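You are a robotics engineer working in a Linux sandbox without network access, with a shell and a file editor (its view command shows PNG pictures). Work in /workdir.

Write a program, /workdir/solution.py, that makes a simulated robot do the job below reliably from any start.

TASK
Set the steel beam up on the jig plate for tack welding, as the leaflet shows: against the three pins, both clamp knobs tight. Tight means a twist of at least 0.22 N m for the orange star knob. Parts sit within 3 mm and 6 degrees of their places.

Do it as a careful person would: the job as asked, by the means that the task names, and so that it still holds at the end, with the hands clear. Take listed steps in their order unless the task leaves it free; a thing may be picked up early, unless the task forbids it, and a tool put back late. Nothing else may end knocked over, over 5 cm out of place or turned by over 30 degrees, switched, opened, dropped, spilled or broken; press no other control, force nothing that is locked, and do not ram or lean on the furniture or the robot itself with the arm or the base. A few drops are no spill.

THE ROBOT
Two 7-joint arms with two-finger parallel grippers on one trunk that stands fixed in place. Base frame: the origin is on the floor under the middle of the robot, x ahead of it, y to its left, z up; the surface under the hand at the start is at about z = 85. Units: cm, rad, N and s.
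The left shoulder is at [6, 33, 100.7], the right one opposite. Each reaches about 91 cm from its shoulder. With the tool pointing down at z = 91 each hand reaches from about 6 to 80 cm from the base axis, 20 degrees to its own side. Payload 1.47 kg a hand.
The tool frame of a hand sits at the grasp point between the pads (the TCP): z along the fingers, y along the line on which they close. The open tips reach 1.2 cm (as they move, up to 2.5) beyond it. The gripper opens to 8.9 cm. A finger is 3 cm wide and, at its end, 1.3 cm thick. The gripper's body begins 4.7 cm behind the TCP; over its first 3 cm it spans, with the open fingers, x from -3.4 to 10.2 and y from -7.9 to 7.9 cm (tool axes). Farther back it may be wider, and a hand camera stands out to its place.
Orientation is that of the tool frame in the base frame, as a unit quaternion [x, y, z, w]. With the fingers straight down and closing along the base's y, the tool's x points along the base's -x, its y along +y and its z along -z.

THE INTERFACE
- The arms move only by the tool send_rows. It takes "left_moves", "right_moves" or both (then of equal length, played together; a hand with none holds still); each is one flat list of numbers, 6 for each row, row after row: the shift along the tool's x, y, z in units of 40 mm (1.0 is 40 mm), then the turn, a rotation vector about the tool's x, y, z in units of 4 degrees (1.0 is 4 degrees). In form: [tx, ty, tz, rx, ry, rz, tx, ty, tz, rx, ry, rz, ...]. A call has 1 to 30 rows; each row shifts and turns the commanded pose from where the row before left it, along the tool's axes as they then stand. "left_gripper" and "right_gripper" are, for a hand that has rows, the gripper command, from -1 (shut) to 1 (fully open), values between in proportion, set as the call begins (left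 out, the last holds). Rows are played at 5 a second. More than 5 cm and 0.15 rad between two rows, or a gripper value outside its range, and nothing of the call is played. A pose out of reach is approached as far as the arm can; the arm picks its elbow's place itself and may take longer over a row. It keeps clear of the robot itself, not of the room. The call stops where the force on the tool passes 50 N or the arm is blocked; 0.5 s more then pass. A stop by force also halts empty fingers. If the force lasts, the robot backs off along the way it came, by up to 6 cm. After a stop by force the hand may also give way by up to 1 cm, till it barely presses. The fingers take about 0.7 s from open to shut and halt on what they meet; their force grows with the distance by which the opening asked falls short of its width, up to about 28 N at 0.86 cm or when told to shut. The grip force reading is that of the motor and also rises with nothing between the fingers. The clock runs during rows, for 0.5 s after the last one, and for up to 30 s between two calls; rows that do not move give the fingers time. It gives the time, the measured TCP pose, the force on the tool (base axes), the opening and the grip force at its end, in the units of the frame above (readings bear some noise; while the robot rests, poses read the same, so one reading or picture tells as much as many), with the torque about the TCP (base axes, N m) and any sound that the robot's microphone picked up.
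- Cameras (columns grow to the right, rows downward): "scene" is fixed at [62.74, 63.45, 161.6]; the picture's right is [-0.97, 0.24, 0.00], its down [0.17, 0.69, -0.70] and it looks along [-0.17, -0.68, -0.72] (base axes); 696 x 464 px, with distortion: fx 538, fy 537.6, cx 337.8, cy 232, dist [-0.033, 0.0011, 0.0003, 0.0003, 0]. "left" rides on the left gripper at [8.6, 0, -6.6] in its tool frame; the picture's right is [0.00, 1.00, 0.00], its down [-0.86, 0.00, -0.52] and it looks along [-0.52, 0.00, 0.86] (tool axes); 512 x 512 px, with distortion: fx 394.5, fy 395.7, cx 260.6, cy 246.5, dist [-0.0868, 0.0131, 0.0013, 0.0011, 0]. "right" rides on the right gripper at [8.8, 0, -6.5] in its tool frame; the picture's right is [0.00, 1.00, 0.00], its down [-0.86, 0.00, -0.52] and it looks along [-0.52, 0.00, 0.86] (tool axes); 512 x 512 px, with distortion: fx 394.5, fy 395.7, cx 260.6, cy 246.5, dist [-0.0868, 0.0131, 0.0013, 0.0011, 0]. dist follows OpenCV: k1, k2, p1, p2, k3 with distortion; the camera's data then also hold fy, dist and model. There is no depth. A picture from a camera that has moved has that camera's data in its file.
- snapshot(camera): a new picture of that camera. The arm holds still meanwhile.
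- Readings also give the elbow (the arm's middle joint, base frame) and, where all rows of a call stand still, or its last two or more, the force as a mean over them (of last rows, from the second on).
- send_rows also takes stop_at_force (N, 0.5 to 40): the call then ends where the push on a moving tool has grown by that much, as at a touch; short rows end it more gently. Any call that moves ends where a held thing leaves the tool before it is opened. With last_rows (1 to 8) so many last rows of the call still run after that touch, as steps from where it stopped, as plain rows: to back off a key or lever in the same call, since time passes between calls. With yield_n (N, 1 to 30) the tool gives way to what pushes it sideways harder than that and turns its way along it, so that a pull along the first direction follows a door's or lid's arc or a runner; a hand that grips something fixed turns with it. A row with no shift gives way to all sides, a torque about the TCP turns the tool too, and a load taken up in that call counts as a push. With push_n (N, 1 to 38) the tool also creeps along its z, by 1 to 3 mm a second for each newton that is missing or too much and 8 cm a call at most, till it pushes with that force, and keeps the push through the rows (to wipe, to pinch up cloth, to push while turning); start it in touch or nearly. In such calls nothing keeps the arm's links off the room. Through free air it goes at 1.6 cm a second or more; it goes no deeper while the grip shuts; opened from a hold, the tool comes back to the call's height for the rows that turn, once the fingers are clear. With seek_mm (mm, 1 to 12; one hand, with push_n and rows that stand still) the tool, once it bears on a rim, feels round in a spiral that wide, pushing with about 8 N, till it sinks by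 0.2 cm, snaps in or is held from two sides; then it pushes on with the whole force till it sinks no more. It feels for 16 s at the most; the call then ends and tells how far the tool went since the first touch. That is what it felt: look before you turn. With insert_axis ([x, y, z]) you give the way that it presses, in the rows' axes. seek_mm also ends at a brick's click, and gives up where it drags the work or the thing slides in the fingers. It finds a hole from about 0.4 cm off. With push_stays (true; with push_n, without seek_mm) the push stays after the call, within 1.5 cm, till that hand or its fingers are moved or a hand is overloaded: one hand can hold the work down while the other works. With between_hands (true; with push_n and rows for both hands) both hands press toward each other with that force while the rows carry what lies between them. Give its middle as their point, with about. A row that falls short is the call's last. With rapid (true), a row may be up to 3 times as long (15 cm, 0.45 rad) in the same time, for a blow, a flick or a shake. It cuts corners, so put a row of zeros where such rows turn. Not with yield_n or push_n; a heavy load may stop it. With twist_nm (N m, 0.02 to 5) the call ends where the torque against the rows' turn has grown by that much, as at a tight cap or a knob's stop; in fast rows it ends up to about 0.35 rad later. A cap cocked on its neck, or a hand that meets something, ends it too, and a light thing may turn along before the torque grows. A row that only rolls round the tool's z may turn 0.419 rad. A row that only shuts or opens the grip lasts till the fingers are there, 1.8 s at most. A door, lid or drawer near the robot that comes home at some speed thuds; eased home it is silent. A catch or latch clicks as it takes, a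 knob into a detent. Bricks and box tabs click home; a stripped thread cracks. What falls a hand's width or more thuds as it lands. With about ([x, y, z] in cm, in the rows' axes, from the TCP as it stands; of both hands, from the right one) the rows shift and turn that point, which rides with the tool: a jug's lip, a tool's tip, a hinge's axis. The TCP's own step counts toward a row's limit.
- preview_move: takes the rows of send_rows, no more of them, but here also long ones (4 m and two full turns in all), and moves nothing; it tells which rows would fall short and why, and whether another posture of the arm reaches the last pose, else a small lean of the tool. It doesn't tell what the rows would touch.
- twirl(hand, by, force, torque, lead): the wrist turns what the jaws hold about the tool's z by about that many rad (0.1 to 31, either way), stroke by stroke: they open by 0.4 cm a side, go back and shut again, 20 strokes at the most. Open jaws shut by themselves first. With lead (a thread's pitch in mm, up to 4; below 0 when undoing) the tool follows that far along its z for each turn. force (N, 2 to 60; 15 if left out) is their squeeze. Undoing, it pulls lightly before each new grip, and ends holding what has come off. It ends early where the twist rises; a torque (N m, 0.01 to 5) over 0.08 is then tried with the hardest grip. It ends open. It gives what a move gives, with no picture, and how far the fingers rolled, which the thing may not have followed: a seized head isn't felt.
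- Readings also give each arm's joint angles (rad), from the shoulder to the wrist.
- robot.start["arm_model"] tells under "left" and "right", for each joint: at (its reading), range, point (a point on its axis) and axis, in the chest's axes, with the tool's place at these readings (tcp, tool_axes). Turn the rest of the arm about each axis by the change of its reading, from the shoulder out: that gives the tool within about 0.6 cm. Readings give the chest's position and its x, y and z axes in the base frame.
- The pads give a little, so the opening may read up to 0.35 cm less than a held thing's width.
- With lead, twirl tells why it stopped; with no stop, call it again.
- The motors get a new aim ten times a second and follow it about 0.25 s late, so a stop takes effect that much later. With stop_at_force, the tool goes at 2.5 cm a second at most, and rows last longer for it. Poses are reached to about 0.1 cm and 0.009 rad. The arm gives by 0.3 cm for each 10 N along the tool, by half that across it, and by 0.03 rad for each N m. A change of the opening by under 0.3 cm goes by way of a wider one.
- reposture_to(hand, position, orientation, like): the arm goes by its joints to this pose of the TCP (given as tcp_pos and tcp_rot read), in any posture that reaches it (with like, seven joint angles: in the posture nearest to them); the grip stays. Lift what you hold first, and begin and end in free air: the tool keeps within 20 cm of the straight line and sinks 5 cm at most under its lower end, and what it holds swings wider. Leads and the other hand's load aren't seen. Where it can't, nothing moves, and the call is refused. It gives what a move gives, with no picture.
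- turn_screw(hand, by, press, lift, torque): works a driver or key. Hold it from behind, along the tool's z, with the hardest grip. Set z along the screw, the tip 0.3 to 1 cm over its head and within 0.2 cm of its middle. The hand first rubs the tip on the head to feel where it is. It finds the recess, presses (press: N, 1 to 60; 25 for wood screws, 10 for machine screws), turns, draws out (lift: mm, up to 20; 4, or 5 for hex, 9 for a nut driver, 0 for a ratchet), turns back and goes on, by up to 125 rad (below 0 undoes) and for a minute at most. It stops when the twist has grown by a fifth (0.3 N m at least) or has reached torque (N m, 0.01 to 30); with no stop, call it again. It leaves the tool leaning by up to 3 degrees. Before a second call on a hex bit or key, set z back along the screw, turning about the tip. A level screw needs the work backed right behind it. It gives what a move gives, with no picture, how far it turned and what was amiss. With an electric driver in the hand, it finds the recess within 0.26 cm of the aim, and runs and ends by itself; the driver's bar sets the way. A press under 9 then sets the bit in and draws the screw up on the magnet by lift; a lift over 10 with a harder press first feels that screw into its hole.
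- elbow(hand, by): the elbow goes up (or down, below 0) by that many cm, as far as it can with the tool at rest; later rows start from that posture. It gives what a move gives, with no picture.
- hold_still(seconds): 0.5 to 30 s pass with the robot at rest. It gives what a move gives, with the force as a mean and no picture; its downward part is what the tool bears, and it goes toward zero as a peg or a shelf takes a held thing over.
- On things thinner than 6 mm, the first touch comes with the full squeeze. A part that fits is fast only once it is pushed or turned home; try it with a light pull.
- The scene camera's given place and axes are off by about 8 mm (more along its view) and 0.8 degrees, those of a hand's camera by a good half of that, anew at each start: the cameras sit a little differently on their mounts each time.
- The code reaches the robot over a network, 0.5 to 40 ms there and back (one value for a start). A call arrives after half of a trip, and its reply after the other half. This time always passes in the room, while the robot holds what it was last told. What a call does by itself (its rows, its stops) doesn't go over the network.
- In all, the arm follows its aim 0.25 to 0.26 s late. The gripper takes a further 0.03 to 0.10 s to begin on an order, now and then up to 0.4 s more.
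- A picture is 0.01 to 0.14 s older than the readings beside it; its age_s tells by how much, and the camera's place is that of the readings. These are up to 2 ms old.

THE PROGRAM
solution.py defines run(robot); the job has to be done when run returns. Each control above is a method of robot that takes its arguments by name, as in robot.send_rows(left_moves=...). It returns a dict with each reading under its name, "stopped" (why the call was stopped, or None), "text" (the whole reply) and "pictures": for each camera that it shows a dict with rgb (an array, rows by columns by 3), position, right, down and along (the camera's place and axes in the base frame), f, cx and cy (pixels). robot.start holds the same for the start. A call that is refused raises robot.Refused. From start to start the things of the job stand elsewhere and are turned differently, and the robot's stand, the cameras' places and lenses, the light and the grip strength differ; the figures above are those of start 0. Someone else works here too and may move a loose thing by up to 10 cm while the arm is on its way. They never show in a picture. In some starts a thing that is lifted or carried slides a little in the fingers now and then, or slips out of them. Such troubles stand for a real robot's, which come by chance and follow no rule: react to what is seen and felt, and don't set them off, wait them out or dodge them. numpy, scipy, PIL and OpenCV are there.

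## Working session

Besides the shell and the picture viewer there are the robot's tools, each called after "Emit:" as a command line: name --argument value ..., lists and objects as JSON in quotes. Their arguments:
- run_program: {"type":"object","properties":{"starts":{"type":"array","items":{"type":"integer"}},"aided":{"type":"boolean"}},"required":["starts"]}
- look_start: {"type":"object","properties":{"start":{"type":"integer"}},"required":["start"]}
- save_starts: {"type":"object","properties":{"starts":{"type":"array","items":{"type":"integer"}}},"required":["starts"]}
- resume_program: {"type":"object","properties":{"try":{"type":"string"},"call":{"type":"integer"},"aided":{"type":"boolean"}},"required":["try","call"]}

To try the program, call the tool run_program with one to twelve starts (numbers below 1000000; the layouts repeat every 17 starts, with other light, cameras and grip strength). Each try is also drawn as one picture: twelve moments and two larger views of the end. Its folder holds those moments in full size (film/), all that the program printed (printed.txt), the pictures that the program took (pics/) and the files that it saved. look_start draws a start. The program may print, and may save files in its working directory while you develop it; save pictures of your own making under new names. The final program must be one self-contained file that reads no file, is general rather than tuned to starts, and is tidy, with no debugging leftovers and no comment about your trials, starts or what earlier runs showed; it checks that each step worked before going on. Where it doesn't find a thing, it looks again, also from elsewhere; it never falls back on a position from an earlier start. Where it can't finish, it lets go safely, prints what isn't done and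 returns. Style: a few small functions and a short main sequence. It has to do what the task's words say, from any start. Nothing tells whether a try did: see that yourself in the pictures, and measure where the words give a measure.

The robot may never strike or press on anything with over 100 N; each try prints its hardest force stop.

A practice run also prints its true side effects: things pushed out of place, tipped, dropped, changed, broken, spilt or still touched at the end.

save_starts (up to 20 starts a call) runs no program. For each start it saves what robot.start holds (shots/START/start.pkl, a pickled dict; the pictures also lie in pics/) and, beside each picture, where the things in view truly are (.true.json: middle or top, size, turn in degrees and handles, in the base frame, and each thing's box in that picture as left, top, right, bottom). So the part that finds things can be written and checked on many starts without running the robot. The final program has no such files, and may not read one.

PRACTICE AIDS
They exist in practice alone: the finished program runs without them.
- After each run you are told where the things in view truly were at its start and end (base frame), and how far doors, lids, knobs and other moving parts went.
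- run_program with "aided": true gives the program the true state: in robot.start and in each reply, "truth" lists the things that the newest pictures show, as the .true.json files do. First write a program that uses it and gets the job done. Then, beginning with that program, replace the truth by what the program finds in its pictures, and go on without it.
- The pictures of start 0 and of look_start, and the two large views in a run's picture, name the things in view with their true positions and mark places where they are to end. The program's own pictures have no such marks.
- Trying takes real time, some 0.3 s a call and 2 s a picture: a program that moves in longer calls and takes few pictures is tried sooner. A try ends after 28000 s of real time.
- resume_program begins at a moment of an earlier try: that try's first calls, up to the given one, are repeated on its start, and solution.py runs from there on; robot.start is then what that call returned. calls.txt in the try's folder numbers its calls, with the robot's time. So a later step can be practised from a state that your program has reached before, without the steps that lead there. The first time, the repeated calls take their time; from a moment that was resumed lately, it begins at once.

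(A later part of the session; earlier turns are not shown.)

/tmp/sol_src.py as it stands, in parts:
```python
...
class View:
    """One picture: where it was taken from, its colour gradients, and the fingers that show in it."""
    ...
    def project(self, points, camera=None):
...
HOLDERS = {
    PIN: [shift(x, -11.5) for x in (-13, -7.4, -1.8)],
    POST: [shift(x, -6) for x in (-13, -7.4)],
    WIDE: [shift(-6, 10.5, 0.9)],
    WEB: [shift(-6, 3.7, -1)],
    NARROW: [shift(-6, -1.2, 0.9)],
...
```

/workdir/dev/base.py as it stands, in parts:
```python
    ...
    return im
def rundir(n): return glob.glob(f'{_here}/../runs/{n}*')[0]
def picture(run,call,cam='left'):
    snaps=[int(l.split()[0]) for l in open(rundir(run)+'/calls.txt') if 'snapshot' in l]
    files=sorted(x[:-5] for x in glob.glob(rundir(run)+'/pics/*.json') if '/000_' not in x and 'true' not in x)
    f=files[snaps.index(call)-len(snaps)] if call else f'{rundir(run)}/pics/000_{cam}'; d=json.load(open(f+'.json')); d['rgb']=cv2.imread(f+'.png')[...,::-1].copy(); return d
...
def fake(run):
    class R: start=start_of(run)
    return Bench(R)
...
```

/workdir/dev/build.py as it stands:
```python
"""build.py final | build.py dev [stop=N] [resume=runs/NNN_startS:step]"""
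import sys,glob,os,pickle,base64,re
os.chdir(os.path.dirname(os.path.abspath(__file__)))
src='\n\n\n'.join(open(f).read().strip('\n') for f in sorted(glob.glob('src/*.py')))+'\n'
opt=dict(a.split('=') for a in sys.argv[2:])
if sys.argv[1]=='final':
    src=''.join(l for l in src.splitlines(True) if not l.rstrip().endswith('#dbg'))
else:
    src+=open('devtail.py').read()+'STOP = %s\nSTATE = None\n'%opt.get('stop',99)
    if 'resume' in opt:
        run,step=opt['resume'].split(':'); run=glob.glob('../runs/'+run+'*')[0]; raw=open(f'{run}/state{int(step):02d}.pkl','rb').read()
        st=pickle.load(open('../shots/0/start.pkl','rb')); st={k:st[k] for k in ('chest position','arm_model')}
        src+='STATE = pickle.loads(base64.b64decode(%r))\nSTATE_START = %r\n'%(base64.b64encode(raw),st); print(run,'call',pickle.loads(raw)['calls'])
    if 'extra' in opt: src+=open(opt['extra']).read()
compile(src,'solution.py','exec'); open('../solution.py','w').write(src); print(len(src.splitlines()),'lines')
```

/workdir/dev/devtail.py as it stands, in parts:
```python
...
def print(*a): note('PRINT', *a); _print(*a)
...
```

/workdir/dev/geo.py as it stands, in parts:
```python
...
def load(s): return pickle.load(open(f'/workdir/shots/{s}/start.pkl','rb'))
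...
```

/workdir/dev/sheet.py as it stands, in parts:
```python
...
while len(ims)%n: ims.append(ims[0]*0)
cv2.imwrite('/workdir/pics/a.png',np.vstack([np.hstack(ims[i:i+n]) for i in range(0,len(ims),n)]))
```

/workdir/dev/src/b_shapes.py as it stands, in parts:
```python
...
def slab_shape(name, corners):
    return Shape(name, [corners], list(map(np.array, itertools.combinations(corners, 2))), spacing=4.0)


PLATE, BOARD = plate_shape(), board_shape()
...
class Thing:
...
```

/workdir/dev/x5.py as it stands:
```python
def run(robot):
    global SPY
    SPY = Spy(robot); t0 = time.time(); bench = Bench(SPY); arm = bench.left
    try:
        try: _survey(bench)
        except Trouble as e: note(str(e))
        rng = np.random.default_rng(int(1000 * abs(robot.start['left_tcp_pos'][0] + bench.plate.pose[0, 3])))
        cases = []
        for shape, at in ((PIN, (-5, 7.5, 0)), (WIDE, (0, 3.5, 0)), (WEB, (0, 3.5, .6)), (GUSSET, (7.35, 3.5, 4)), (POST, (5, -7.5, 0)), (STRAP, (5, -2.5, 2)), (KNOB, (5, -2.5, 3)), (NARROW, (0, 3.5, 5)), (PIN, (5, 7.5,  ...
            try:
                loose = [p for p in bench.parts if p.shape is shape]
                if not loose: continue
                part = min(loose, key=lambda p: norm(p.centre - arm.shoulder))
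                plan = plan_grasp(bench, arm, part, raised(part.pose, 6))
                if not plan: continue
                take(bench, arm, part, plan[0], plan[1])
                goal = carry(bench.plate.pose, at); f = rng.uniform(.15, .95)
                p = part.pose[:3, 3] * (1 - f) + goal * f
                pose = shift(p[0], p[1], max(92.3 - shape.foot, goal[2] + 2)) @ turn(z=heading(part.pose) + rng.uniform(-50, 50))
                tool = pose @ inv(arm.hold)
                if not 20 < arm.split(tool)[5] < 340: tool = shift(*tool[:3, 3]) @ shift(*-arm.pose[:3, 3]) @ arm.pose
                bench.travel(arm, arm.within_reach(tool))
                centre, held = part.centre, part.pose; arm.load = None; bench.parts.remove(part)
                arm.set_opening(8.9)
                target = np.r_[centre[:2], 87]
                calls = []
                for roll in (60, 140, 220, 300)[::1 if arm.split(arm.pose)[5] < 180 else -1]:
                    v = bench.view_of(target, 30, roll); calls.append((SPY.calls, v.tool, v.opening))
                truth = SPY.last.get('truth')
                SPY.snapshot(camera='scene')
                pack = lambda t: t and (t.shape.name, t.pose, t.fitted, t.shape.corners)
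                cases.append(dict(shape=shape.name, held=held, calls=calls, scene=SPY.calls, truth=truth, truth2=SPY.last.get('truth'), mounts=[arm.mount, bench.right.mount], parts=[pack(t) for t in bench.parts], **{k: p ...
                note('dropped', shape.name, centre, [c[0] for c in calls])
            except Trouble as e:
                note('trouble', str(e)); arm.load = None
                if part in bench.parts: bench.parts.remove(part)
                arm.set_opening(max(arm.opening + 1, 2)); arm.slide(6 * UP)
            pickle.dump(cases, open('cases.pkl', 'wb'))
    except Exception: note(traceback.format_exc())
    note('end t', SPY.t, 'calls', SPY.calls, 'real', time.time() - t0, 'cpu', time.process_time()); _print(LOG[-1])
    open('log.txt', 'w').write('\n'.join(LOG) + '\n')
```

Emit:
run_program --starts '[0,1,3,12,13,16]' --aided true

```text
start 0: the program ran to its end; ended at 62 s after 26 calls; force stops 0; side effects: none; picture: runs/012_start0/film.png
truly, at the start (base frame, cm): jig plate middle [67.2, 10.6, 87.8], turned -135.0 degrees; black locating pin middle [45.3, 5.0, 87.8], turned -135.0 degrees; black locating pin middle [41.3, 1.0, 87.8], turned -135.0 degrees; black locating pin middle [37.3, -3.0, 87.8], turned -135.0 degrees; wide flange middle [55.9, -15.5, 88.2], turned -135.0 degrees; notched web middle [51.1, -10.7, 88.2], turned -135.0 degrees; blued gusset middle [46.0, -24.7, 87.6], turned -45.0 degrees; blued gusset middle [42.4, -28.3, 87.6], turned -45.0 degrees; narrow flange middle [47.6, -7.3, 88.2], turned -135.0 degrees; silver heel post middle [49.1, 1.1, 87.7], turned -135.0 degrees; gold clamp strap middle [37.9, -16.6, 88.2], turned -135.0 degrees; silver heel post middle [67.4,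 -8.2, 87.1], turned 63.0 degrees; gold clamp strap middle [34.3, -20.2, 88.2], turned -135.0 degrees; orange star knob middle [38.5, -9.4, 88.3], turned -109.0 degrees; orange star knob middle [27.6, -13.1, 88.3], turned -135.0 degrees; jig parts board middle [44.2, -12.4, 86.7], turned -135.0 degrees
truly, at the end (base frame, cm): jig plate middle [67.2, 10.6, 87.8], turned -135.0 degrees; black locating pin middle [45.3, 5.0, 87.8], turned -135.0 degrees; black locating pin middle [63.8, 6.0, 89.1], turned -105.0 degrees; black locating pin middle [37.3, -3.0, 87.8], turned -135.0 degrees; wide flange middle [55.9, -15.5, 88.2], turned -135.0 degrees; notched web middle [51.1, -10.7, 88.2], turned -135.0 degrees; blued gusset middle [46.0, -24.7, 87.6], turned -45.0 degrees; blued gusset middle [42.4, -28.3, 87.6], turned -45.0 degrees; narrow flange middle [47.6, -7.3, 88.2], turned -135.0 degrees; silver heel post middle [49.1, 1.1, 87.7], turned -135.0 degrees; gold clamp strap middle [37.9, -16.6, 88.2], turned -135.0 degrees; silver heel post middle [67.4, -8.2, 87.1], turned 63.0 degrees; gold clamp strap middle [34.3, -20.2, 88.2], turned -135.0 degrees; orange star knob middle [38.5, -9.4, 88.3], turned -109.0 degrees; orange star knob middle [27.6, -13.1, 88.3], turned -135.0 degrees; jig parts board middle [44.2, -12.4, 86.7], turned -135.0 degrees
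end t 61.70 calls 26 real 93.97 cpu 20.73

start 1: the program ran to its end; ended at 61 s after 26 calls; force stops 0; side effects: none; picture: runs/012_start1/film.png
truly, at the start (base frame, cm): jig plate middle [69.1, 24.7, 87.8], turned 106.0 degrees; black locating pin middle [48.8, 15.6, 87.8], turned -135.0 degrees; black locating pin middle [44.8, 11.6, 87.8], turned -135.0 degrees; black locating pin middle [40.9, 7.6, 87.8], turned -135.0 degrees; wide flange middle [59.4, -4.9, 88.2], turned -135.0 degrees; notched web middle [54.6, -0.1, 88.2], turned -135.0 degrees; blued gusset middle [49.5, -14.1, 87.6], turned -45.0 degrees; blued gusset middle [46.0, -17.7, 87.6], turned -45.0 degrees; narrow flange middle [51.1, 3.3, 88.2], turned -135.0 degrees; silver heel post middle [52.7, 11.7, 87.7], turned -135.0 degrees; gold clamp strap middle [41.4, -6.0, 88.2], turned -135.0 degrees; silver heel post middle [48.7, 7.7, 87.7], turned -135.0 degrees; gold clamp strap middle [37.9, -9.6, 88.2], turned -135.0 degrees; orange star knob middle [35.9, 2.3, 88.3], turned -135.0 degrees; orange star knob middle [32.5, -2.5, 88.3], turned -167.0 degrees; jig parts board middle [47.7, -1.8, 86.7], turned -135.0 degrees
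truly, at the end (base frame, cm): jig plate middle [69.1, 24.7, 87.8], turned 106.0 degrees; black locating pin middle [48.8, 15.6, 87.8], turned -135.0 degrees; black locating pin middle [44.8, 11.6, 87.8], turned -135.0 degrees; black locating pin middle [47.3, 10.5, 89.2], turned -175.0 degrees; wide flange middle [59.4, -4.9, 88.2], turned -135.0 degrees; notched web middle [54.6, -0.1, 88.2], turned -135.0 degrees; blued gusset middle [49.5, -14.1, 87.6], turned -45.0 degrees; blued gusset middle [46.0, -17.7, 87.6], turned -45.0 degrees; narrow flange middle [51.1, 3.3, 88.2], turned -135.0 degrees; silver heel post middle [52.7, 11.7, 87.7], turned -135.0 degrees; gold clamp strap middle [41.4, -6.0, 88.2], turned -135.0 degrees; silver heel post middle [48.7, 7.7, 87.7], turned -135.0 degrees; gold clamp strap middle [37.9, -9.6, 88.2], turned -135.0 degrees; orange star knob middle [35.9, 2.3, 88.3], turned -135.0 degrees; orange star knob middle [32.5, -2.5, 88.3], turned -167.0 degrees; jig parts board middle [47.7, -1.8, 86.7], turned -135.0 degrees
end t 61.00 calls 26 real 88.90 cpu 19.31

start 3: the program ran to its end; ended at 54 s after 27 calls; force stops 0; side effects: none; picture: runs/012_start3/film.png
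truly, at the start (base frame, cm): jig plate middle [73.7, 21.3, 87.8], turned -113.0 degrees; black locating pin middle [48.8, 15.6, 87.8], turned -135.0 degrees; black locating pin middle [44.8, 11.6, 87.8], turned -135.0 degrees; black locating pin middle [40.9, 7.6, 87.8], turned -135.0 degrees; wide flange middle [59.4, -4.9, 88.2], turned -135.0 degrees; notched web middle [54.6, -0.1, 88.2], turned -135.0 degrees; blued gusset middle [49.5, -14.1, 87.6], turned -45.0 degrees; blued gusset middle [46.0, -17.7, 87.6], turned -45.0 degrees; narrow flange middle [51.1, 3.3, 88.2], turned -135.0 degrees; silver heel post middle [52.7, 11.7, 87.7], turned -135.0 degrees; gold clamp strap middle [41.4, -6.0, 88.2], turned -135.0 degrees; silver heel post middle [48.7, 7.7, 87.7], turned -135.0 degrees; gold clamp strap middle [37.9, -9.6, 88.2], turned -135.0 degrees; orange star knob middle [35.9, 2.3, 88.3], turned -135.0 degrees; orange star knob middle [31.1, -2.5, 88.3], turned -135.0 degrees; jig parts board middle [47.7, -1.8, 86.7], turned -135.0 degrees
truly, at the end (base frame, cm): jig plate middle [73.7, 21.3, 87.8], turned -113.0 degrees; black locating pin middle [48.8, 15.6, 87.8], turned -135.0 degrees; black locating pin middle [44.8, 11.6, 87.8], turned -135.0 degrees; black locating pin middle [49.1, 12.6, 88.3], turned -102.0 degrees; wide flange middle [59.4, -4.9, 88.2], turned -135.0 degrees; notched web middle [54.6, -0.1, 88.2], turned -135.0 degrees; blued gusset middle [49.5, -14.1, 87.6], turned -45.0 degrees; blued gusset middle [46.0, -17.7, 87.6], turned -45.0 degrees; narrow flange middle [51.1, 3.3, 88.2], turned -135.0 degrees; silver heel post middle [52.7, 11.7, 87.7], turned -135.0 degrees; gold clamp strap middle [41.4, -6.0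, 88.2], turned -135.0 degrees; silver heel post middle [48.7, 7.7, 87.7], turned -135.0 degrees; orange star knob middle [35.9, 2.3, 88.3], turned -135.0 degrees; orange star knob middle [31.1, -2.5, 88.3], turned -135.0 degrees; jig parts board middle [47.7, -1.8, 86.7], turned -135.0 degrees; jig leaflet middle [79.2, -8.4, 98.3], turned -135.0 degrees
end t 53.80 calls 27 real 70.55 cpu 12.02

start 12: the program ran to its end; ended at 63 s after 26 calls; force stops 0; side effects: none; picture: runs/012_start12/film.png
truly, at the start (base frame, cm): jig plate middle [66.7, 26.4, 87.8], turned -137.0 degrees; black locating pin middle [48.8, 15.6, 87.8], turned -135.0 degrees; black locating pin middle [44.8, 11.6, 87.8], turned -135.0 degrees; black locating pin middle [40.9, 7.6, 87.8], turned -135.0 degrees; wide flange middle [59.4, -4.9, 88.2], turned -135.0 degrees; notched web middle [54.6, -0.1, 88.2], turned -135.0 degrees; blued gusset middle [49.5, -14.1, 87.6], turned -45.0 degrees; blued gusset middle [46.0, -17.7, 87.6], turned -45.0 degrees; narrow flange middle [51.1, 3.3, 88.2], turned -135.0 degrees; silver heel post middle [52.7, 11.7, 87.7], turned -135.0 degrees; gold clamp strap middle [41.4, -6.0, 88.2], turned -135.0 degrees; silver heel post middle [80.0, 14.5, 87.1], turned 130.0 degrees; gold clamp strap middle [37.9, -9.6, 88.2], turned -135.0 degrees; orange star knob middle [35.9, 2.3, 88.3], turned -135.0 degrees; orange star knob middle [30.3, -3.7, 88.3], turned -136.0 degrees; jig parts board middle [47.7, -1.8, 86.7], turned -135.0 degrees
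truly, at the end (base frame, cm): jig plate middle [66.7, 26.4, 87.8], turned -137.0 degrees; black locating pin middle [48.8, 15.6, 87.8], turned -135.0 degrees; black locating pin middle [44.8, 11.6, 87.8], turned -135.0 degrees; black locating pin middle [67.0, 20.0, 89.1], turned -160.0 degrees; wide flange middle [59.4, -4.9, 88.2], turned -135.0 degrees; notched web middle [54.6, -0.1, 88.2], turned -135.0 degrees; blued gusset middle [49.5, -14.1, 87.6], turned -45.0 degrees; blued gusset middle [46.0, -17.7, 87.6], turned -45.0 degrees; narrow flange middle [51.1, 3.3, 88.2], turned -135.0 degrees; silver heel post middle [52.7, 11.7, 87.7], turned -135.0 degrees; gold clamp strap middle [41.4, -6.0, 88.2], turned -135.0 degrees; silver heel post middle [80.0, 14.5, 87.1], turned 130.0 degrees; gold clamp strap middle [37.9, -9.6, 88.2], turned -135.0 degrees; orange star knob middle [35.9, 2.3, 88.3], turned -135.0 degrees; orange star knob middle [30.3, -3.7, 88.3], turned -136.0 degrees; jig parts board middle [47.7, -1.8, 86.7], turned -135.0 degrees
end t 62.90 calls 26 real 95.01 cpu 20.30

start 13: the program ran to its end; ended at 57 s after 26 calls; force stops 0; side effects: none; picture: runs/012_start13/film.png
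truly, at the start (base frame, cm): jig plate middle [66.5, 31.9, 87.8], turned 132.0 degrees; black locating pin middle [48.8, 22.6, 87.8], turned -135.0 degrees; black locating pin middle [44.8, 18.7, 87.8], turned -135.0 degrees; black locating pin middle [40.9, 14.7, 87.8], turned -135.0 degrees; wide flange middle [59.4, 2.1, 88.2], turned -135.0 degrees; notched web middle [54.6, 6.9, 88.2], turned -135.0 degrees; blued gusset middle [49.5, -7.1, 87.6], turned -45.0 degrees; blued gusset middle [46.0, -10.6, 87.6], turned -45.0 degrees; narrow flange middle [51.1, 10.4, 88.2], turned -135.0 degrees; silver heel post middle [69.6, 11.9, 87.1], turned -85.0 degrees; gold clamp strap middle [41.4, 1.0, 88.2], turned -135.0 degrees; silver heel post middle [64.1, 14.4, 87.1], turned 147.0 degrees; gold clamp strap middle [37.9, -2.5, 88.2], turned -135.0 degrees; orange star knob middle [35.9, 9.3, 88.3], turned -135.0 degrees; orange star knob middle [31.1, 4.5, 88.3], turned -135.0 degrees; jig parts board middle [47.7, 5.3, 86.7], turned -135.0 degrees
truly, at the end (base frame, cm): jig plate middle [66.5, 31.9, 87.8], turned 132.0 degrees; black locating pin middle [48.8, 22.6, 87.8], turned -135.0 degrees; black locating pin middle [44.8, 18.7, 87.8], turned -135.0 degrees; black locating pin middle [57.3, 21.7, 86.3], turned 133.0 degrees; wide flange middle [59.4, 2.1, 88.2], turned -135.0 degrees; notched web middle [54.6, 6.9, 88.2], turned -135.0 degrees; blued gusset middle [49.5, -7.1, 87.6], turned -45.0 degrees; blued gusset middle [46.0, -10.6, 87.6], turned -45.0 degrees; narrow flange middle [51.1, 10.4, 88.2], turned -135.0 degrees; silver heel post middle [69.6, 11.9, 87.1], turned -85.0 degrees; gold clamp strap middle [41.4, 1.0, 88.2], turned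 -135.0 degrees; silver heel post middle [64.1, 14.4, 87.1], turned 147.0 degrees; gold clamp strap middle [37.9, -2.5, 88.2], turned -135.0 degrees; orange star knob middle [35.9, 9.3, 88.3], turned -135.0 degrees; orange star knob middle [31.1, 4.5, 88.3], turned -135.0 degrees; jig parts board middle [47.7, 5.3, 86.7], turned -135.0 degrees
end t 57.10 calls 26 real 87.01 cpu 15.93

start 16: the program ran to its end; ended at 53 s after 26 calls; force stops 0; side effects: none; picture: runs/012_start16/film.png
truly, at the start (base frame, cm): jig plate middle [70.7, 21.2, 87.8], turned -135.0 degrees; black locating pin middle [48.8, 15.6, 87.8], turned -135.0 degrees; black locating pin middle [44.8, 11.6, 87.8], turned -135.0 degrees; black locating pin middle [40.9, 7.6, 87.8], turned -135.0 degrees; wide flange middle [59.4, -4.9, 88.2], turned -135.0 degrees; notched web middle [54.6, -0.1, 88.2], turned -135.0 degrees; blued gusset middle [49.5, -14.1, 87.6], turned -45.0 degrees; blued gusset middle [46.0, -17.7, 87.6], turned -45.0 degrees; narrow flange middle [51.1, 3.3, 88.2], turned -135.0 degrees; silver heel post middle [52.7, 11.7, 87.7], turned -135.0 degrees; gold clamp strap middle [41.4, -6.0, 88.2], turned -135.0 degrees; silver heel post middle [48.7, 7.7, 87.7], turned -135.0 degrees; gold clamp strap middle [37.9, -9.6, 88.2], turned -135.0 degrees; orange star knob middle [35.9, 2.3, 88.3], turned -135.0 degrees; orange star knob middle [31.1, -2.5, 88.3], turned -135.0 degrees; jig parts board middle [47.7, -1.8, 86.7], turned -135.0 degrees
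truly, at the end (base frame, cm): jig plate middle [70.7, 21.2, 87.8], turned -135.0 degrees; black locating pin middle [48.8, 15.6, 87.8], turned -135.0 degrees; black locating pin middle [44.8, 11.6, 87.8], turned -135.0 degrees; black locating pin middle [65.1, 15.0, 89.1], turned -161.0 degrees; wide flange middle [59.4, -4.9, 88.2], turned -135.0 degrees; notched web middle [54.6, -0.1, 88.2], turned -135.0 degrees; blued gusset middle [49.5, -14.1, 87.6], turned -45.0 degrees; blued gusset middle [46.0, -17.7, 87.6], turned -45.0 degrees; narrow flange middle [51.1, 3.3, 88.2], turned -135.0 degrees; silver heel post middle [52.7, 11.7, 87.7], turned -135.0 degrees; gold clamp strap middle [41.4, -6.0, 88.2], turned -135.0 degrees; silver heel post middle [48.7, 7.7, 87.7], turned -135.0 degrees; gold clamp strap middle [37.9, -9.6, 88.2], turned -135.0 degrees; orange star knob middle [35.9, 2.3, 88.3], turned -135.0 degrees; orange star knob middle [31.1, -2.5, 88.3], turned -135.0 degrees; jig parts board middle [47.7, -1.8, 86.7], turned -135.0 degrees
end t 53.10 calls 26 real 68.08 cpu 11.47
```

```bash
cd /workdir/dev; tail -12 ../runs/012_start0/log.txt | cut -c1-200
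```

```text
      #23 t58.6 send_rows n15 {} p[63.7, 5.89, 96.73] F[-0.6, -0.3, -0.6] T[0.02, -0.01, 0.06] w2.48 J[0.7, 0.7, -0.5, 1.2, 0.3, 1.4, -1.7] e121 
      #24 t60.0 send_rows n1 {'left_gripper': 1.0} p[63.71, 5.93, 96.71] F[0.0, -0.5, 0.7] T[0.01, 0.01, -0.03] w8.88 J[0.7, 0.7, -0.5, 1.2, 0.3, 1.4, -1.7] e121 
travel 0 6
      #25 t61.7 send_rows n6 {'left_gripper': 1.0} p[58.34, 2.19, 106.23] F[-0.4, 0.1, -0.4] T[0.0, -0.03, 0.02] w8.88 J[0.8, 0.5, -0.4, 1.1, 0.2, 1.6, -2.1] e123 
      #26 snapshot [51.31, -2.74, 112.9] age 0.046
Traceback (most recent call last):
  File "solution.py", line 1339, in run
    v = bench.view_of(target, 30, roll); calls.append((SPY.calls, v.tool, v.opening))
                                                                          ^^^^^^^^^
AttributeError: 'View' object has no attribute 'opening'

end t 61.70 calls 26 real 93.97 cpu 20.73
```

```bash
cd /workdir/dev; sed -i 's/v.tool, v.opening/v.tool, arm.opening/; s/turn(z=heading(part.pose) + rng.uniform(-50, 50))$/turn(*rng.uniform(-9, 9, 2)) @ turn(z=heading(part.pose) + rng.uniform(-50, 50))/' x5.py; python build.py dev extra=x5.py
```

```text
1352 lines
```

Emit:
run_program --starts '[0,1,3,12,13,16]' --aided true

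```text
start 0: the program ran to its end; ended at 69 s after 33 calls; force stops 0; side effects: none; picture: runs/013_start0/film.png
truly, at the start (base frame, cm): jig plate middle [67.2, 10.6, 87.8], turned -135.0 degrees; black locating pin middle [45.3, 5.0, 87.8], turned -135.0 degrees; black locating pin middle [41.3, 1.0, 87.8], turned -135.0 degrees; black locating pin middle [37.3, -3.0, 87.8], turned -135.0 degrees; wide flange middle [55.9, -15.5, 88.2], turned -135.0 degrees; notched web middle [51.1, -10.7, 88.2], turned -135.0 degrees; blued gusset middle [46.0, -24.7, 87.6], turned -45.0 degrees; blued gusset middle [42.4, -28.3, 87.6], turned -45.0 degrees; narrow flange middle [47.6, -7.3, 88.2], turned -135.0 degrees; silver heel post middle [49.1, 1.1, 87.7], turned -135.0 degrees; gold clamp strap middle [37.9, -16.6, 88.2], turned -135.0 degrees; silver heel post middle [67.4, -8.2, 87.1], turned 63.0 degrees; gold clamp strap middle [34.3, -20.2, 88.2], turned -135.0 degrees; orange star knob middle [38.5, -9.4, 88.3], turned -109.0 degrees; orange star knob middle [27.6, -13.1, 88.3], turned -135.0 degrees; jig parts board middle [44.2, -12.4, 86.7], turned -135.0 degrees
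truly, at the end (base frame, cm): jig plate middle [67.2, 10.6, 87.8], turned -135.0 degrees; black locating pin middle [45.3, 5.0, 87.8], turned -135.0 degrees; black locating pin middle [63.4, 6.1, 89.1], turned -173.0 degrees; black locating pin middle [37.3, -3.0, 87.8], turned -135.0 degrees; wide flange middle [55.9, -15.5, 88.2], turned -135.0 degrees; notched web middle [51.1, -10.7, 88.2], turned -135.0 degrees; blued gusset middle [46.0, -24.7, 87.6], turned -45.0 degrees; blued gusset middle [42.4, -28.3, 87.6], turned -45.0 degrees; narrow flange middle [47.6, -7.3, 88.2], turned -135.0 degrees; silver heel post middle [49.1, 1.1, 87.7], turned -135.0 degrees; gold clamp strap middle [37.9, -16.6, 88.2], turned -135.0 degrees; silver heel post middle [67.4, -8.2, 87.1], turned 63.0 degrees; gold clamp strap middle [34.3, -20.2, 88.2], turned -135.0 degrees; orange star knob middle [38.5, -9.4, 88.3], turned -109.0 degrees; orange star knob middle [27.6, -13.1, 88.3], turned -135.0 degrees; jig leaflet middle [75.6, -19.1, 98.3], turned -135.0 degrees
end t 69.30 calls 33 real 98.36 cpu 19.55

start 1: the program ran to its end; ended at 70 s after 33 calls; force stops 0; side effects: none; picture: runs/013_start1/film.png
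truly, at the start (base frame, cm): jig plate middle [69.1, 24.7, 87.8], turned 106.0 degrees; black locating pin middle [48.8, 15.6, 87.8], turned -135.0 degrees; black locating pin middle [44.8, 11.6, 87.8], turned -135.0 degrees; black locating pin middle [40.9, 7.6, 87.8], turned -135.0 degrees; wide flange middle [59.4, -4.9, 88.2], turned -135.0 degrees; notched web middle [54.6, -0.1, 88.2], turned -135.0 degrees; blued gusset middle [49.5, -14.1, 87.6], turned -45.0 degrees; blued gusset middle [46.0, -17.7, 87.6], turned -45.0 degrees; narrow flange middle [51.1, 3.3, 88.2], turned -135.0 degrees; silver heel post middle [52.7, 11.7, 87.7], turned -135.0 degrees; gold clamp strap middle [41.4, -6.0, 88.2], turned -135.0 degrees; silver heel post middle [48.7, 7.7, 87.7], turned -135.0 degrees; gold clamp strap middle [37.9, -9.6, 88.2], turned -135.0 degrees; orange star knob middle [35.9, 2.3, 88.3], turned -135.0 degrees; orange star knob middle [32.5, -2.5, 88.3], turned -167.0 degrees; jig parts board middle [47.7, -1.8, 86.7], turned -135.0 degrees
truly, at the end (base frame, cm): jig plate middle [69.1, 24.7, 87.8], turned 106.0 degrees; black locating pin middle [48.8, 15.6, 87.8], turned -135.0 degrees; black locating pin middle [44.8, 11.6, 87.8], turned -135.0 degrees; black locating pin middle [57.3, 15.5, 86.3], turned -64.0 degrees; wide flange middle [59.4, -4.9, 88.2], turned -135.0 degrees; notched web middle [54.6, -0.1, 88.2], turned -135.0 degrees; blued gusset middle [49.5, -14.1, 87.6], turned -45.0 degrees; blued gusset middle [46.0, -17.7, 87.6], turned -45.0 degrees; narrow flange middle [51.1, 3.3, 88.2], turned -135.0 degrees; silver heel post middle [52.7, 11.7, 87.7], turned -135.0 degrees; gold clamp strap middle [41.4, -6.0, 88.2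], turned -135.0 degrees; silver heel post middle [48.7, 7.7, 87.7], turned -135.0 degrees; gold clamp strap middle [37.9, -9.6, 88.2], turned -135.0 degrees; orange star knob middle [35.9, 2.3, 88.3], turned -135.0 degrees; orange star knob middle [32.5, -2.5, 88.3], turned -167.0 degrees; jig parts board middle [47.7, -1.8, 86.7], turned -135.0 degrees
end t 69.60 calls 33 real 102.69 cpu 18.65

start 3: the program ran to its end; ended at 65 s after 34 calls; force stops 0; side effects: none; picture: runs/013_start3/film.png
truly, at the start (base frame, cm): jig plate middle [73.7, 21.3, 87.8], turned -113.0 degrees; black locating pin middle [48.8, 15.6, 87.8], turned -135.0 degrees; black locating pin middle [44.8, 11.6, 87.8], turned -135.0 degrees; black locating pin middle [40.9, 7.6, 87.8], turned -135.0 degrees; wide flange middle [59.4, -4.9, 88.2], turned -135.0 degrees; notched web middle [54.6, -0.1, 88.2], turned -135.0 degrees; blued gusset middle [49.5, -14.1, 87.6], turned -45.0 degrees; blued gusset middle [46.0, -17.7, 87.6], turned -45.0 degrees; narrow flange middle [51.1, 3.3, 88.2], turned -135.0 degrees; silver heel post middle [52.7, 11.7, 87.7], turned -135.0 degrees; gold clamp strap middle [41.4, -6.0, 88.2], turned -135.0 degrees; silver heel post middle [48.7, 7.7, 87.7], turned -135.0 degrees; gold clamp strap middle [37.9, -9.6, 88.2], turned -135.0 degrees; orange star knob middle [35.9, 2.3, 88.3], turned -135.0 degrees; orange star knob middle [31.1, -2.5, 88.3], turned -135.0 degrees; jig parts board middle [47.7, -1.8, 86.7], turned -135.0 degrees
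truly, at the end (base frame, cm): jig plate middle [73.7, 21.3, 87.8], turned -113.0 degrees; black locating pin middle [48.8, 15.6, 87.8], turned -135.0 degrees; black locating pin middle [44.8, 11.6, 87.8], turned -135.0 degrees; black locating pin middle [82.1, 21.4, 88.2], turned -86.0 degrees; wide flange middle [59.4, -4.9, 88.2], turned -135.0 degrees; notched web middle [54.6, -0.1, 88.2], turned -135.0 degrees; blued gusset middle [49.5, -14.1, 87.6], turned -45.0 degrees; blued gusset middle [46.0, -17.7, 87.6], turned -45.0 degrees; narrow flange middle [51.1, 3.3, 88.2], turned -135.0 degrees; silver heel post middle [52.7, 11.7, 87.7], turned -135.0 degrees; gold clamp strap middle [41.4, -6.0, 88.2], turned -135.0 degrees; gold clamp strap middle [37.9, -9.6, 88.2], turned -135.0 degrees; jig leaflet middle [79.2, -8.4, 98.3], turned -135.0 degrees; jig parts board middle [47.7, -1.8, 86.7], turned -135.0 degrees
end t 64.90 calls 34 real 88.29 cpu 12.79

start 12: the program ran to its end; ended at 73 s after 34 calls; force stops 0; side effects: none; picture: runs/013_start12/film.png
truly, at the start (base frame, cm): jig plate middle [66.7, 26.4, 87.8], turned -137.0 degrees; black locating pin middle [48.8, 15.6, 87.8], turned -135.0 degrees; black locating pin middle [44.8, 11.6, 87.8], turned -135.0 degrees; black locating pin middle [40.9, 7.6, 87.8], turned -135.0 degrees; wide flange middle [59.4, -4.9, 88.2], turned -135.0 degrees; notched web middle [54.6, -0.1, 88.2], turned -135.0 degrees; blued gusset middle [49.5, -14.1, 87.6], turned -45.0 degrees; blued gusset middle [46.0, -17.7, 87.6], turned -45.0 degrees; narrow flange middle [51.1, 3.3, 88.2], turned -135.0 degrees; silver heel post middle [52.7, 11.7, 87.7], turned -135.0 degrees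; gold clamp strap middle [41.4, -6.0, 88.2], turned -135.0 degrees; silver heel post middle [80.0, 14.5, 87.1], turned 130.0 degrees; gold clamp strap middle [37.9, -9.6, 88.2], turned -135.0 degrees; orange star knob middle [35.9, 2.3, 88.3], turned -135.0 degrees; orange star knob middle [30.3, -3.7, 88.3], turned -136.0 degrees; jig parts board middle [47.7, -1.8, 86.7], turned -135.0 degrees
truly, at the end (base frame, cm): jig plate middle [66.7, 26.4, 87.8], turned -137.0 degrees; black locating pin middle [48.8, 15.6, 87.8], turned -135.0 degrees; black locating pin middle [44.8, 11.6, 87.8], turned -135.0 degrees; black locating pin middle [60.1, 12.7, 86.2], turned 15.0 degrees; wide flange middle [59.4, -4.9, 88.2], turned -135.0 degrees; notched web middle [54.6, -0.1, 88.2], turned -135.0 degrees; blued gusset middle [49.5, -14.1, 87.6], turned -45.0 degrees; blued gusset middle [46.0, -17.7, 87.6], turned -45.0 degrees; narrow flange middle [51.1, 3.3, 88.2], turned -135.0 degrees; silver heel post middle [52.7, 11.7, 87.7], turned -135.0 degrees; gold clamp strap middle [41.4, -6.0, 88.2], turned -135.0 degrees; silver heel post middle [80.0, 14.5, 87.1], turned 130.0 degrees; gold clamp strap middle [37.9, -9.6, 88.2], turned -135.0 degrees; orange star knob middle [35.9, 2.3, 88.3], turned -135.0 degrees; orange star knob middle [30.3, -3.7, 88.3], turned -136.0 degrees; jig parts board middle [47.7, -1.8, 86.7], turned -135.0 degrees
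end t 72.40 calls 34 real 111.50 cpu 21.00

start 13: the program ran to its end; ended at 67 s after 33 calls; force stops 0; side effects: none; picture: runs/013_start13/film.png
truly, at the start (base frame, cm): jig plate middle [66.5, 31.9, 87.8], turned 132.0 degrees; black locating pin middle [48.8, 22.6, 87.8], turned -135.0 degrees; black locating pin middle [44.8, 18.7, 87.8], turned -135.0 degrees; black locating pin middle [40.9, 14.7, 87.8], turned -135.0 degrees; wide flange middle [59.4, 2.1, 88.2], turned -135.0 degrees; notched web middle [54.6, 6.9, 88.2], turned -135.0 degrees; blued gusset middle [49.5, -7.1, 87.6], turned -45.0 degrees; blued gusset middle [46.0, -10.6, 87.6], turned -45.0 degrees; narrow flange middle [51.1, 10.4, 88.2], turned -135.0 degrees; silver heel post middle [69.6, 11.9, 87.1], turned -85.0 degrees; gold clamp strap middle [41.4, 1.0, 88.2], turned -135.0 degrees; silver heel post middle [64.1, 14.4, 87.1], turned 147.0 degrees; gold clamp strap middle [37.9, -2.5, 88.2], turned -135.0 degrees; orange star knob middle [35.9, 9.3, 88.3], turned -135.0 degrees; orange star knob middle [31.1, 4.5, 88.3], turned -135.0 degrees; jig parts board middle [47.7, 5.3, 86.7], turned -135.0 degrees
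truly, at the end (base frame, cm): jig plate middle [66.5, 31.9, 87.8], turned 132.0 degrees; black locating pin middle [48.8, 22.6, 87.8], turned -135.0 degrees; black locating pin middle [44.8, 18.7, 87.8], turned -135.0 degrees; black locating pin middle [51.3, 18.3, 89.2], turned -108.0 degrees; wide flange middle [59.4, 2.1, 88.2], turned -135.0 degrees; notched web middle [54.6, 6.9, 88.2], turned -135.0 degrees; blued gusset middle [49.5, -7.1, 87.6], turned -45.0 degrees; blued gusset middle [46.0, -10.6, 87.6], turned -45.0 degrees; narrow flange middle [51.1, 10.4, 88.2], turned -135.0 degrees; silver heel post middle [69.6, 11.9, 87.1], turned -85.0 degrees; gold clamp strap middle [41.4, 1.0, 88.2], turned -135.0 degrees; silver heel post middle [64.1, 14.4, 87.1], turned 147.0 degrees; gold clamp strap middle [37.9, -2.5, 88.2], turned -135.0 degrees; orange star knob middle [35.9, 9.3, 88.3], turned -135.0 degrees; orange star knob middle [31.1, 4.5, 88.3], turned -135.0 degrees; jig parts board middle [47.7, 5.3, 86.7], turned -135.0 degrees
end t 66.70 calls 33 real 96.44 cpu 16.85

start 16: the program ran to its end; ended at 64 s after 33 calls; force stops 0; side effects: none; picture: runs/013_start16/film.png
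truly, at the start (base frame, cm): jig plate middle [70.7, 21.2, 87.8], turned -135.0 degrees; black locating pin middle [48.8, 15.6, 87.8], turned -135.0 degrees; black locating pin middle [44.8, 11.6, 87.8], turned -135.0 degrees; black locating pin middle [40.9, 7.6, 87.8], turned -135.0 degrees; wide flange middle [59.4, -4.9, 88.2], turned -135.0 degrees; notched web middle [54.6, -0.1, 88.2], turned -135.0 degrees; blued gusset middle [49.5, -14.1, 87.6], turned -45.0 degrees; blued gusset middle [46.0, -17.7, 87.6], turned -45.0 degrees; narrow flange middle [51.1, 3.3, 88.2], turned -135.0 degrees; silver heel post middle [52.7, 11.7, 87.7], turned -135.0 degrees; gold clamp strap middle [41.4, -6.0, 88.2], turned -135.0 degrees; silver heel post middle [48.7, 7.7, 87.7], turned -135.0 degrees; gold clamp strap middle [37.9, -9.6, 88.2], turned -135.0 degrees; orange star knob middle [35.9, 2.3, 88.3], turned -135.0 degrees; orange star knob middle [31.1, -2.5, 88.3], turned -135.0 degrees; jig parts board middle [47.7, -1.8, 86.7], turned -135.0 degrees
truly, at the end (base frame, cm): jig plate middle [70.7, 21.2, 87.8], turned -135.0 degrees; black locating pin middle [48.8, 15.6, 87.8], turned -135.0 degrees; black locating pin middle [44.8, 11.6, 87.8], turned -135.0 degrees; black locating pin middle [54.3, 18.0, 86.2], turned 50.0 degrees; wide flange middle [59.4, -4.9, 88.2], turned -135.0 degrees; notched web middle [54.6, -0.1, 88.2], turned -135.0 degrees; blued gusset middle [49.5, -14.1, 87.6], turned -45.0 degrees; blued gusset middle [46.0, -17.7, 87.6], turned -45.0 degrees; narrow flange middle [51.1, 3.3, 88.2], turned -135.0 degrees; silver heel post middle [52.7, 11.7, 87.7], turned -135.0 degrees; gold clamp strap middle [41.4, -6.0, 88.2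], turned -135.0 degrees; silver heel post middle [48.7, 7.7, 87.7], turned -135.0 degrees; gold clamp strap middle [37.9, -9.6, 88.2], turned -135.0 degrees; orange star knob middle [35.9, 2.3, 88.3], turned -135.0 degrees; orange star knob middle [31.1, -2.5, 88.3], turned -135.0 degrees; jig parts board middle [47.7, -1.8, 86.7], turned -135.0 degrees
end t 64.10 calls 33 real 89.33 cpu 12.98
```

```bash
cd /workdir/dev; tail -9 ../runs/013_start0/log.txt | cut -c1-200; python - <<'EOF'
import pickle
d=pickle.load(open('/workdir/runs/013_start0/state00.pkl','rb')) if 0 else None
EOF
ls ../runs/013_start0 ../runs/013_start0/pics
```

```text
  File "solution.py", line 1341, in run
    SPY.snapshot(camera='scene')
    ~~~~~~~~~~~~^^^^^^^^^^^^^^^^
  File "solution.py", line 1263, in g
    if name == 'snapshot': LOG.append('      #%d snapshot %s age %s' % (s.calls, np.round(r['pictures'][side]['position'], 3).tolist(), r['pictures'][side].get('age_s')))
                                                                                          ~~~~~~~~~~~~~^^^^^^
KeyError: 'left'

end t 69.30 calls 33 real 98.36 cpu 19.55
../runs/013_start0:
calls.txt
film
film.png
log.txt
o019.jpg
o019.pkl
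pics
printed.txt
solution.py

../runs/013_start0/pics:
000_left.json
000_left.png
000_right.json
000_right.png
000_scene.json
000_scene.png
004_left.json
004_left.png
006_left.json
006_left.png
009_left.json
009_left.png
017_left.json
017_left.png
019_left.json
019_left.png
022_left.json
022_left.png
025_left.json
025_left.png
034_left.json
034_left.png
036_left.json
036_left.png
039_left.json
039_left.png
041_left.json
041_left.png
042_scene.json
042_scene.png
```

```bash
cd /workdir/dev; sed -i "s/np.round(r\['pictures'\]\[side\]\['position'\], 3).tolist(), r\['pictures'\]\[side\].get('age_s')/k['camera'], r['pictures'][k['camera']].get('age_s')/" devtail.py; grep -n "name == 'snapshot': LOG" devtail.py | cut -c1-200; sed -i "s/            except Trouble as e:\$/            except Exception as e:/; s/note('trouble', str(e))/note('trouble', traceback.format_exc()[-300:])/" x5.py;  python build.py dev extra=x5.py
```

```text
16:            if name == 'snapshot': LOG.append('      #%d snapshot %s age %s' % (s.calls, k['camera'], r['pictures'][k['camera']].get('age_s')))
1352 lines
```

Emit:
run_program --starts '[1,3,12,16]' --aided true

```text
start 1: the program ran to its end; ended at 262 s after 164 calls; force stops 0; side effects: jig pin1 on the floor; picture: runs/014_start1/film.png
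truly, at the start (base frame, cm): jig plate middle [69.1, 24.7, 87.8], turned 106.0 degrees; black locating pin middle [48.8, 15.6, 87.8], turned -135.0 degrees; black locating pin middle [44.8, 11.6, 87.8], turned -135.0 degrees; black locating pin middle [40.9, 7.6, 87.8], turned -135.0 degrees; wide flange middle [59.4, -4.9, 88.2], turned -135.0 degrees; notched web middle [54.6, -0.1, 88.2], turned -135.0 degrees; blued gusset middle [49.5, -14.1, 87.6], turned -45.0 degrees; blued gusset middle [46.0, -17.7, 87.6], turned -45.0 degrees; narrow flange middle [51.1, 3.3, 88.2], turned -135.0 degrees; silver heel post middle [52.7, 11.7, 87.7], turned -135.0 degrees; gold clamp strap middle [41.4, -6.0, 88.2], turned -135.0 degrees; silver heel post middle [48.7, 7.7, 87.7], turned -135.0 degrees; gold clamp strap middle [37.9, -9.6, 88.2], turned -135.0 degrees; orange star knob middle [35.9, 2.3, 88.3], turned -135.0 degrees; orange star knob middle [32.5, -2.5, 88.3], turned -167.0 degrees; jig parts board middle [47.7, -1.8, 86.7], turned -135.0 degrees
truly, at the end (base frame, cm): jig plate middle [69.1, 24.7, 87.8], turned 106.0 degrees; black locating pin middle [48.8, 15.6, 87.8], turned -135.0 degrees; black locating pin middle [55.8, 14.7, 86.2], turned -138.0 degrees; wide flange middle [61.6, 0.3, 88.2], turned -117.0 degrees; notched web middle [61.4, 8.9, 87.9], turned -109.0 degrees; blued gusset middle [57.5, 12.1, 87.3], turned -33.0 degrees; blued gusset middle [46.0, -17.7, 87.6], turned -45.0 degrees; narrow flange middle [60.0, 15.7, 89.2], turned -143.0 degrees; silver heel post middle [52.7, 11.7, 87.7], turned -135.0 degrees; gold clamp strap middle [54.9, 13.3, 88.7], turned 89.0 degrees; silver heel post middle [59.3, 15.7, 86.2],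 turned -145.0 degrees; gold clamp strap middle [37.9, -9.6, 88.2], turned -135.0 degrees; orange star knob middle [42.5, 8.3, 88.4], turned -178.0 degrees; orange star knob middle [32.5, -2.5, 88.3], turned -167.0 degrees; jig parts board middle [47.7, -1.8, 86.7], turned -135.0 degrees
end t 261.50 calls 164 real 370.77 cpu 26.51

start 3: the program ran to its end; ended at 244 s after 156 calls; force stops 0; side effects: none; picture: runs/014_start3/film.png
truly, at the start (base frame, cm): jig plate middle [73.7, 21.3, 87.8], turned -113.0 degrees; black locating pin middle [48.8, 15.6, 87.8], turned -135.0 degrees; black locating pin middle [44.8, 11.6, 87.8], turned -135.0 degrees; black locating pin middle [40.9, 7.6, 87.8], turned -135.0 degrees; wide flange middle [59.4, -4.9, 88.2], turned -135.0 degrees; notched web middle [54.6, -0.1, 88.2], turned -135.0 degrees; blued gusset middle [49.5, -14.1, 87.6], turned -45.0 degrees; blued gusset middle [46.0, -17.7, 87.6], turned -45.0 degrees; narrow flange middle [51.1, 3.3, 88.2], turned -135.0 degrees; silver heel post middle [52.7, 11.7, 87.7], turned -135.0 degrees; gold clamp strap middle [41.4, -6.0, 88.2], turned -135.0 degrees; silver heel post middle [48.7, 7.7, 87.7], turned -135.0 degrees; gold clamp strap middle [37.9, -9.6, 88.2], turned -135.0 degrees; orange star knob middle [35.9, 2.3, 88.3], turned -135.0 degrees; orange star knob middle [31.1, -2.5, 88.3], turned -135.0 degrees; jig parts board middle [47.7, -1.8, 86.7], turned -135.0 degrees
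truly, at the end (base frame, cm): jig plate middle [73.7, 21.3, 87.8], turned -113.0 degrees; black locating pin middle [48.8, 15.6, 87.8], turned -135.0 degrees; black locating pin middle [55.4, 16.4, 86.2], turned 148.0 degrees; black locating pin middle [73.7, 19.9, 89.1], turned -88.0 degrees; wide flange middle [65.2, 3.2, 88.0], turned -116.0 degrees; notched web middle [67.5, 13.7, 87.6], turned -172.0 degrees; blued gusset middle [57.2, -3.8, 88.6], turned -17.0 degrees; blued gusset middle [46.0, -17.7, 87.6], turned -45.0 degrees; narrow flange middle [51.1, 3.3, 88.2], turned -135.0 degrees; silver heel post middle [52.7, 11.7, 87.7], turned -135.0 degrees; gold clamp strap middle [51.6, 3.2, 88.3], turned -115.0 degrees; silver heel post middle [59.3, 18.5, 86.1], turned 5.0 degrees; orange star knob middle [59.5, 31.7, 86.6], turned 121.0 degrees; orange star knob middle [31.1, -2.5, 88.3], turned -135.0 degrees; jig parts board middle [47.7, -1.8, 86.7], turned -135.0 degrees; jig leaflet middle [79.2, -8.4, 98.3], turned -135.0 degrees
end t 243.40 calls 156 real 339.51 cpu 20.23

start 12: the program ran to its end; ended at 269 s after 165 calls; force stops 0; side effects: none; picture: runs/014_start12/film.png
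truly, at the start (base frame, cm): jig plate middle [66.7, 26.4, 87.8], turned -137.0 degrees; black locating pin middle [48.8, 15.6, 87.8], turned -135.0 degrees; black locating pin middle [44.8, 11.6, 87.8], turned -135.0 degrees; black locating pin middle [40.9, 7.6, 87.8], turned -135.0 degrees; wide flange middle [59.4, -4.9, 88.2], turned -135.0 degrees; notched web middle [54.6, -0.1, 88.2], turned -135.0 degrees; blued gusset middle [49.5, -14.1, 87.6], turned -45.0 degrees; blued gusset middle [46.0, -17.7, 87.6], turned -45.0 degrees; narrow flange middle [51.1, 3.3, 88.2], turned -135.0 degrees; silver heel post middle [52.7, 11.7, 87.7], turned -135.0 degrees; gold clamp strap middle [41.4, -6.0, 88.2], turned -135.0 degrees; silver heel post middle [80.0, 14.5, 87.1], turned 130.0 degrees; gold clamp strap middle [37.9, -9.6, 88.2], turned -135.0 degrees; orange star knob middle [35.9, 2.3, 88.3], turned -135.0 degrees; orange star knob middle [30.3, -3.7, 88.3], turned -136.0 degrees; jig parts board middle [47.7, -1.8, 86.7], turned -135.0 degrees
truly, at the end (base frame, cm): jig plate middle [66.7, 26.4, 87.8], turned -137.0 degrees; black locating pin middle [48.8, 15.6, 87.8], turned -135.0 degrees; black locating pin middle [60.6, 15.4, 89.7], turned -115.0 degrees; black locating pin middle [57.0, 15.0, 86.3], turned -67.0 degrees; wide flange middle [63.4, 4.0, 87.6], turned -135.0 degrees; notched web middle [67.2, 16.0, 87.2], turned -174.0 degrees; blued gusset middle [49.8, -8.7, 87.3], turned -71.0 degrees; blued gusset middle [46.0, -17.7, 87.6], turned -45.0 degrees; narrow flange middle [67.6, 22.3, 87.5], turned -154.0 degrees; silver heel post middle [53.1, 17.3, 87.1], turned -75.0 degrees; gold clamp strap middle [48.4, 8.1, 87.6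], turned -62.0 degrees; silver heel post middle [80.0, 14.5, 87.1], turned 130.0 degrees; gold clamp strap middle [37.9, -9.6, 88.2], turned -135.0 degrees; orange star knob middle [55.0, 19.4, 87.2], turned -153.0 degrees; orange star knob middle [30.3, -3.7, 88.3], turned -136.0 degrees; jig parts board middle [47.7, -1.8, 86.7], turned -135.0 degrees
end t 268.40 calls 165 real 389.52 cpu 29.78

start 16: the program ran to its end; ended at 225 s after 147 calls; force stops 0; side effects: jig heel1 on the floor; picture: runs/014_start16/film.png
truly, at the start (base frame, cm): jig plate middle [70.7, 21.2, 87.8], turned -135.0 degrees; black locating pin middle [48.8, 15.6, 87.8], turned -135.0 degrees; black locating pin middle [44.8, 11.6, 87.8], turned -135.0 degrees; black locating pin middle [40.9, 7.6, 87.8], turned -135.0 degrees; wide flange middle [59.4, -4.9, 88.2], turned -135.0 degrees; notched web middle [54.6, -0.1, 88.2], turned -135.0 degrees; blued gusset middle [49.5, -14.1, 87.6], turned -45.0 degrees; blued gusset middle [46.0, -17.7, 87.6], turned -45.0 degrees; narrow flange middle [51.1, 3.3, 88.2], turned -135.0 degrees; silver heel post middle [52.7, 11.7, 87.7], turned -135.0 degrees; gold clamp strap middle [41.4, -6.0, 88.2], turned -135.0 degrees; silver heel post middle [48.7, 7.7, 87.7], turned -135.0 degrees; gold clamp strap middle [37.9, -9.6, 88.2], turned -135.0 degrees; orange star knob middle [35.9, 2.3, 88.3], turned -135.0 degrees; orange star knob middle [31.1, -2.5, 88.3], turned -135.0 degrees; jig parts board middle [47.7, -1.8, 86.7], turned -135.0 degrees
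truly, at the end (base frame, cm): jig plate middle [70.7, 21.2, 87.8], turned -135.0 degrees; black locating pin middle [48.8, 15.6, 87.8], turned -135.0 degrees; black locating pin middle [58.5, 13.9, 86.2], turned -129.0 degrees; black locating pin middle [72.1, 9.1, 88.1], turned -51.0 degrees; wide flange middle [59.4, -5.0, 88.2], turned -135.0 degrees; notched web middle [65.2, 5.3, 88.0], turned 173.0 degrees; blued gusset middle [49.5, -14.1, 87.6], turned -45.0 degrees; blued gusset middle [46.0, -17.7, 87.6], turned -45.0 degrees; narrow flange middle [69.5, 16.2, 87.2], turned -139.0 degrees; silver heel post middle [52.7, 11.7, 87.7], turned -135.0 degrees; gold clamp strap middle [73.1, 20.8, 88.7], turned 56.0 degrees; gold clamp strap middle [37.9, -9.6, 88.2], turned -135.0 degrees; orange star knob middle [46.3, 8.4, 88.3], turned -175.0 degrees; orange star knob middle [31.1, -2.5, 88.3], turned -135.0 degrees; jig parts board middle [47.7, -1.8, 86.7], turned -135.0 degrees; jig leaflet middle [79.2, -8.5, 98.3], turned -135.0 degrees
end t 225.20 calls 147 real 325.02 cpu 20.18
```

```bash
cd /workdir/dev; cat > t11.py <<'EOF'
from base import *
SH={s.name:s for s in (PLATE,BOARD,*HOLDERS)}
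def cases(run):
    for i,c in enumerate(pickle.load(open(rundir(run)+'/cases.pkl','rb'))):
        b=fake(run); un=lambda t: Thing(SH.get(t[0]) or slab_shape(t[0],t[3]),t[1],t[2])
        b.parts=[un(t) for t in c['parts']]
        for k in ('plate','board','top','leaflet'): setattr(b,k,un(c[k]))
        b.left.mount[:]=c['mounts'][0]
        views=[View(picture(run,n),b.left.mount,tool,op) for n,tool,op in c['calls']]
        yield i,b,SH[c['shape']],c,views
if __name__=='__main__':
    rows=[]
    for run in ('014_start1/','014_start3','014_start12','014_start16'):
        row=[]
        for i,b,sh,c,views in cases(run):
            v=views[1]; p=v.project(np.r_[c['held'][:2,3],87]).astype(int).clip(128,384)
            im=np.clip(v.colour[p[1]-128:p[1]+128,p[0]-128:p[0]+128,::-1],0,255).astype(np.uint8).copy(); cv2.putText(im,'%d %s'%(i,sh.name),(3,14),0,.5,(0,255,0),1); row.append(cv2.resize(im,(220,220)))
        row+=[row[0]*0]*(9-len(row)); rows.append(np.hstack(row))
    cv2.imwrite('/workdir/pics/a.png',np.vstack(rows)); print(c['truth'][:2] if c['truth'] else c['truth2'][:2])
EOF
sed -i "s#def rundir(n): return glob.glob(f'{_here}/../runs/{n}\*')\[0\]#def rundir(n): return sorted(glob.glob(f'{_here}/../runs/{n.rstrip(\"/\")}*'))[0]#" base.py; python t11.py; grep -h 'trouble' -A6 ../runs/014*/log.txt | grep Trouble | cut -c1-200
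```

```text
[{'name': 'jig plate', 'centre': [70.7, 21.2, 87.8], 'size': [25.0, 20.0, 5.6], 'yaw': -135.0, 'tilt': 0, 'foot_top_z': [85.0, 90.6]}, {'name': 'black locating pin', 'centre': [48.8, 15.6, 87.8], 'size': [2.5, 2.5, 4.4], 'yaw': -135.0, 'tilt': 0, 'foot_top_z': [85.6, 90.0]}]
    raise Trouble(f"the fingers did not close on the {part.shape.name}")
<run_path>.Trouble: the fingers did not close on the wide flange
    raise Trouble(f"the fingers did not close on the {part.shape.name}")
<run_path>.Trouble: the fingers did not close on the gusset
    raise Trouble(f"the fingers met something beside the {part.shape.name}")
<run_path>.Trouble: the fingers met something beside the narrow flange
```

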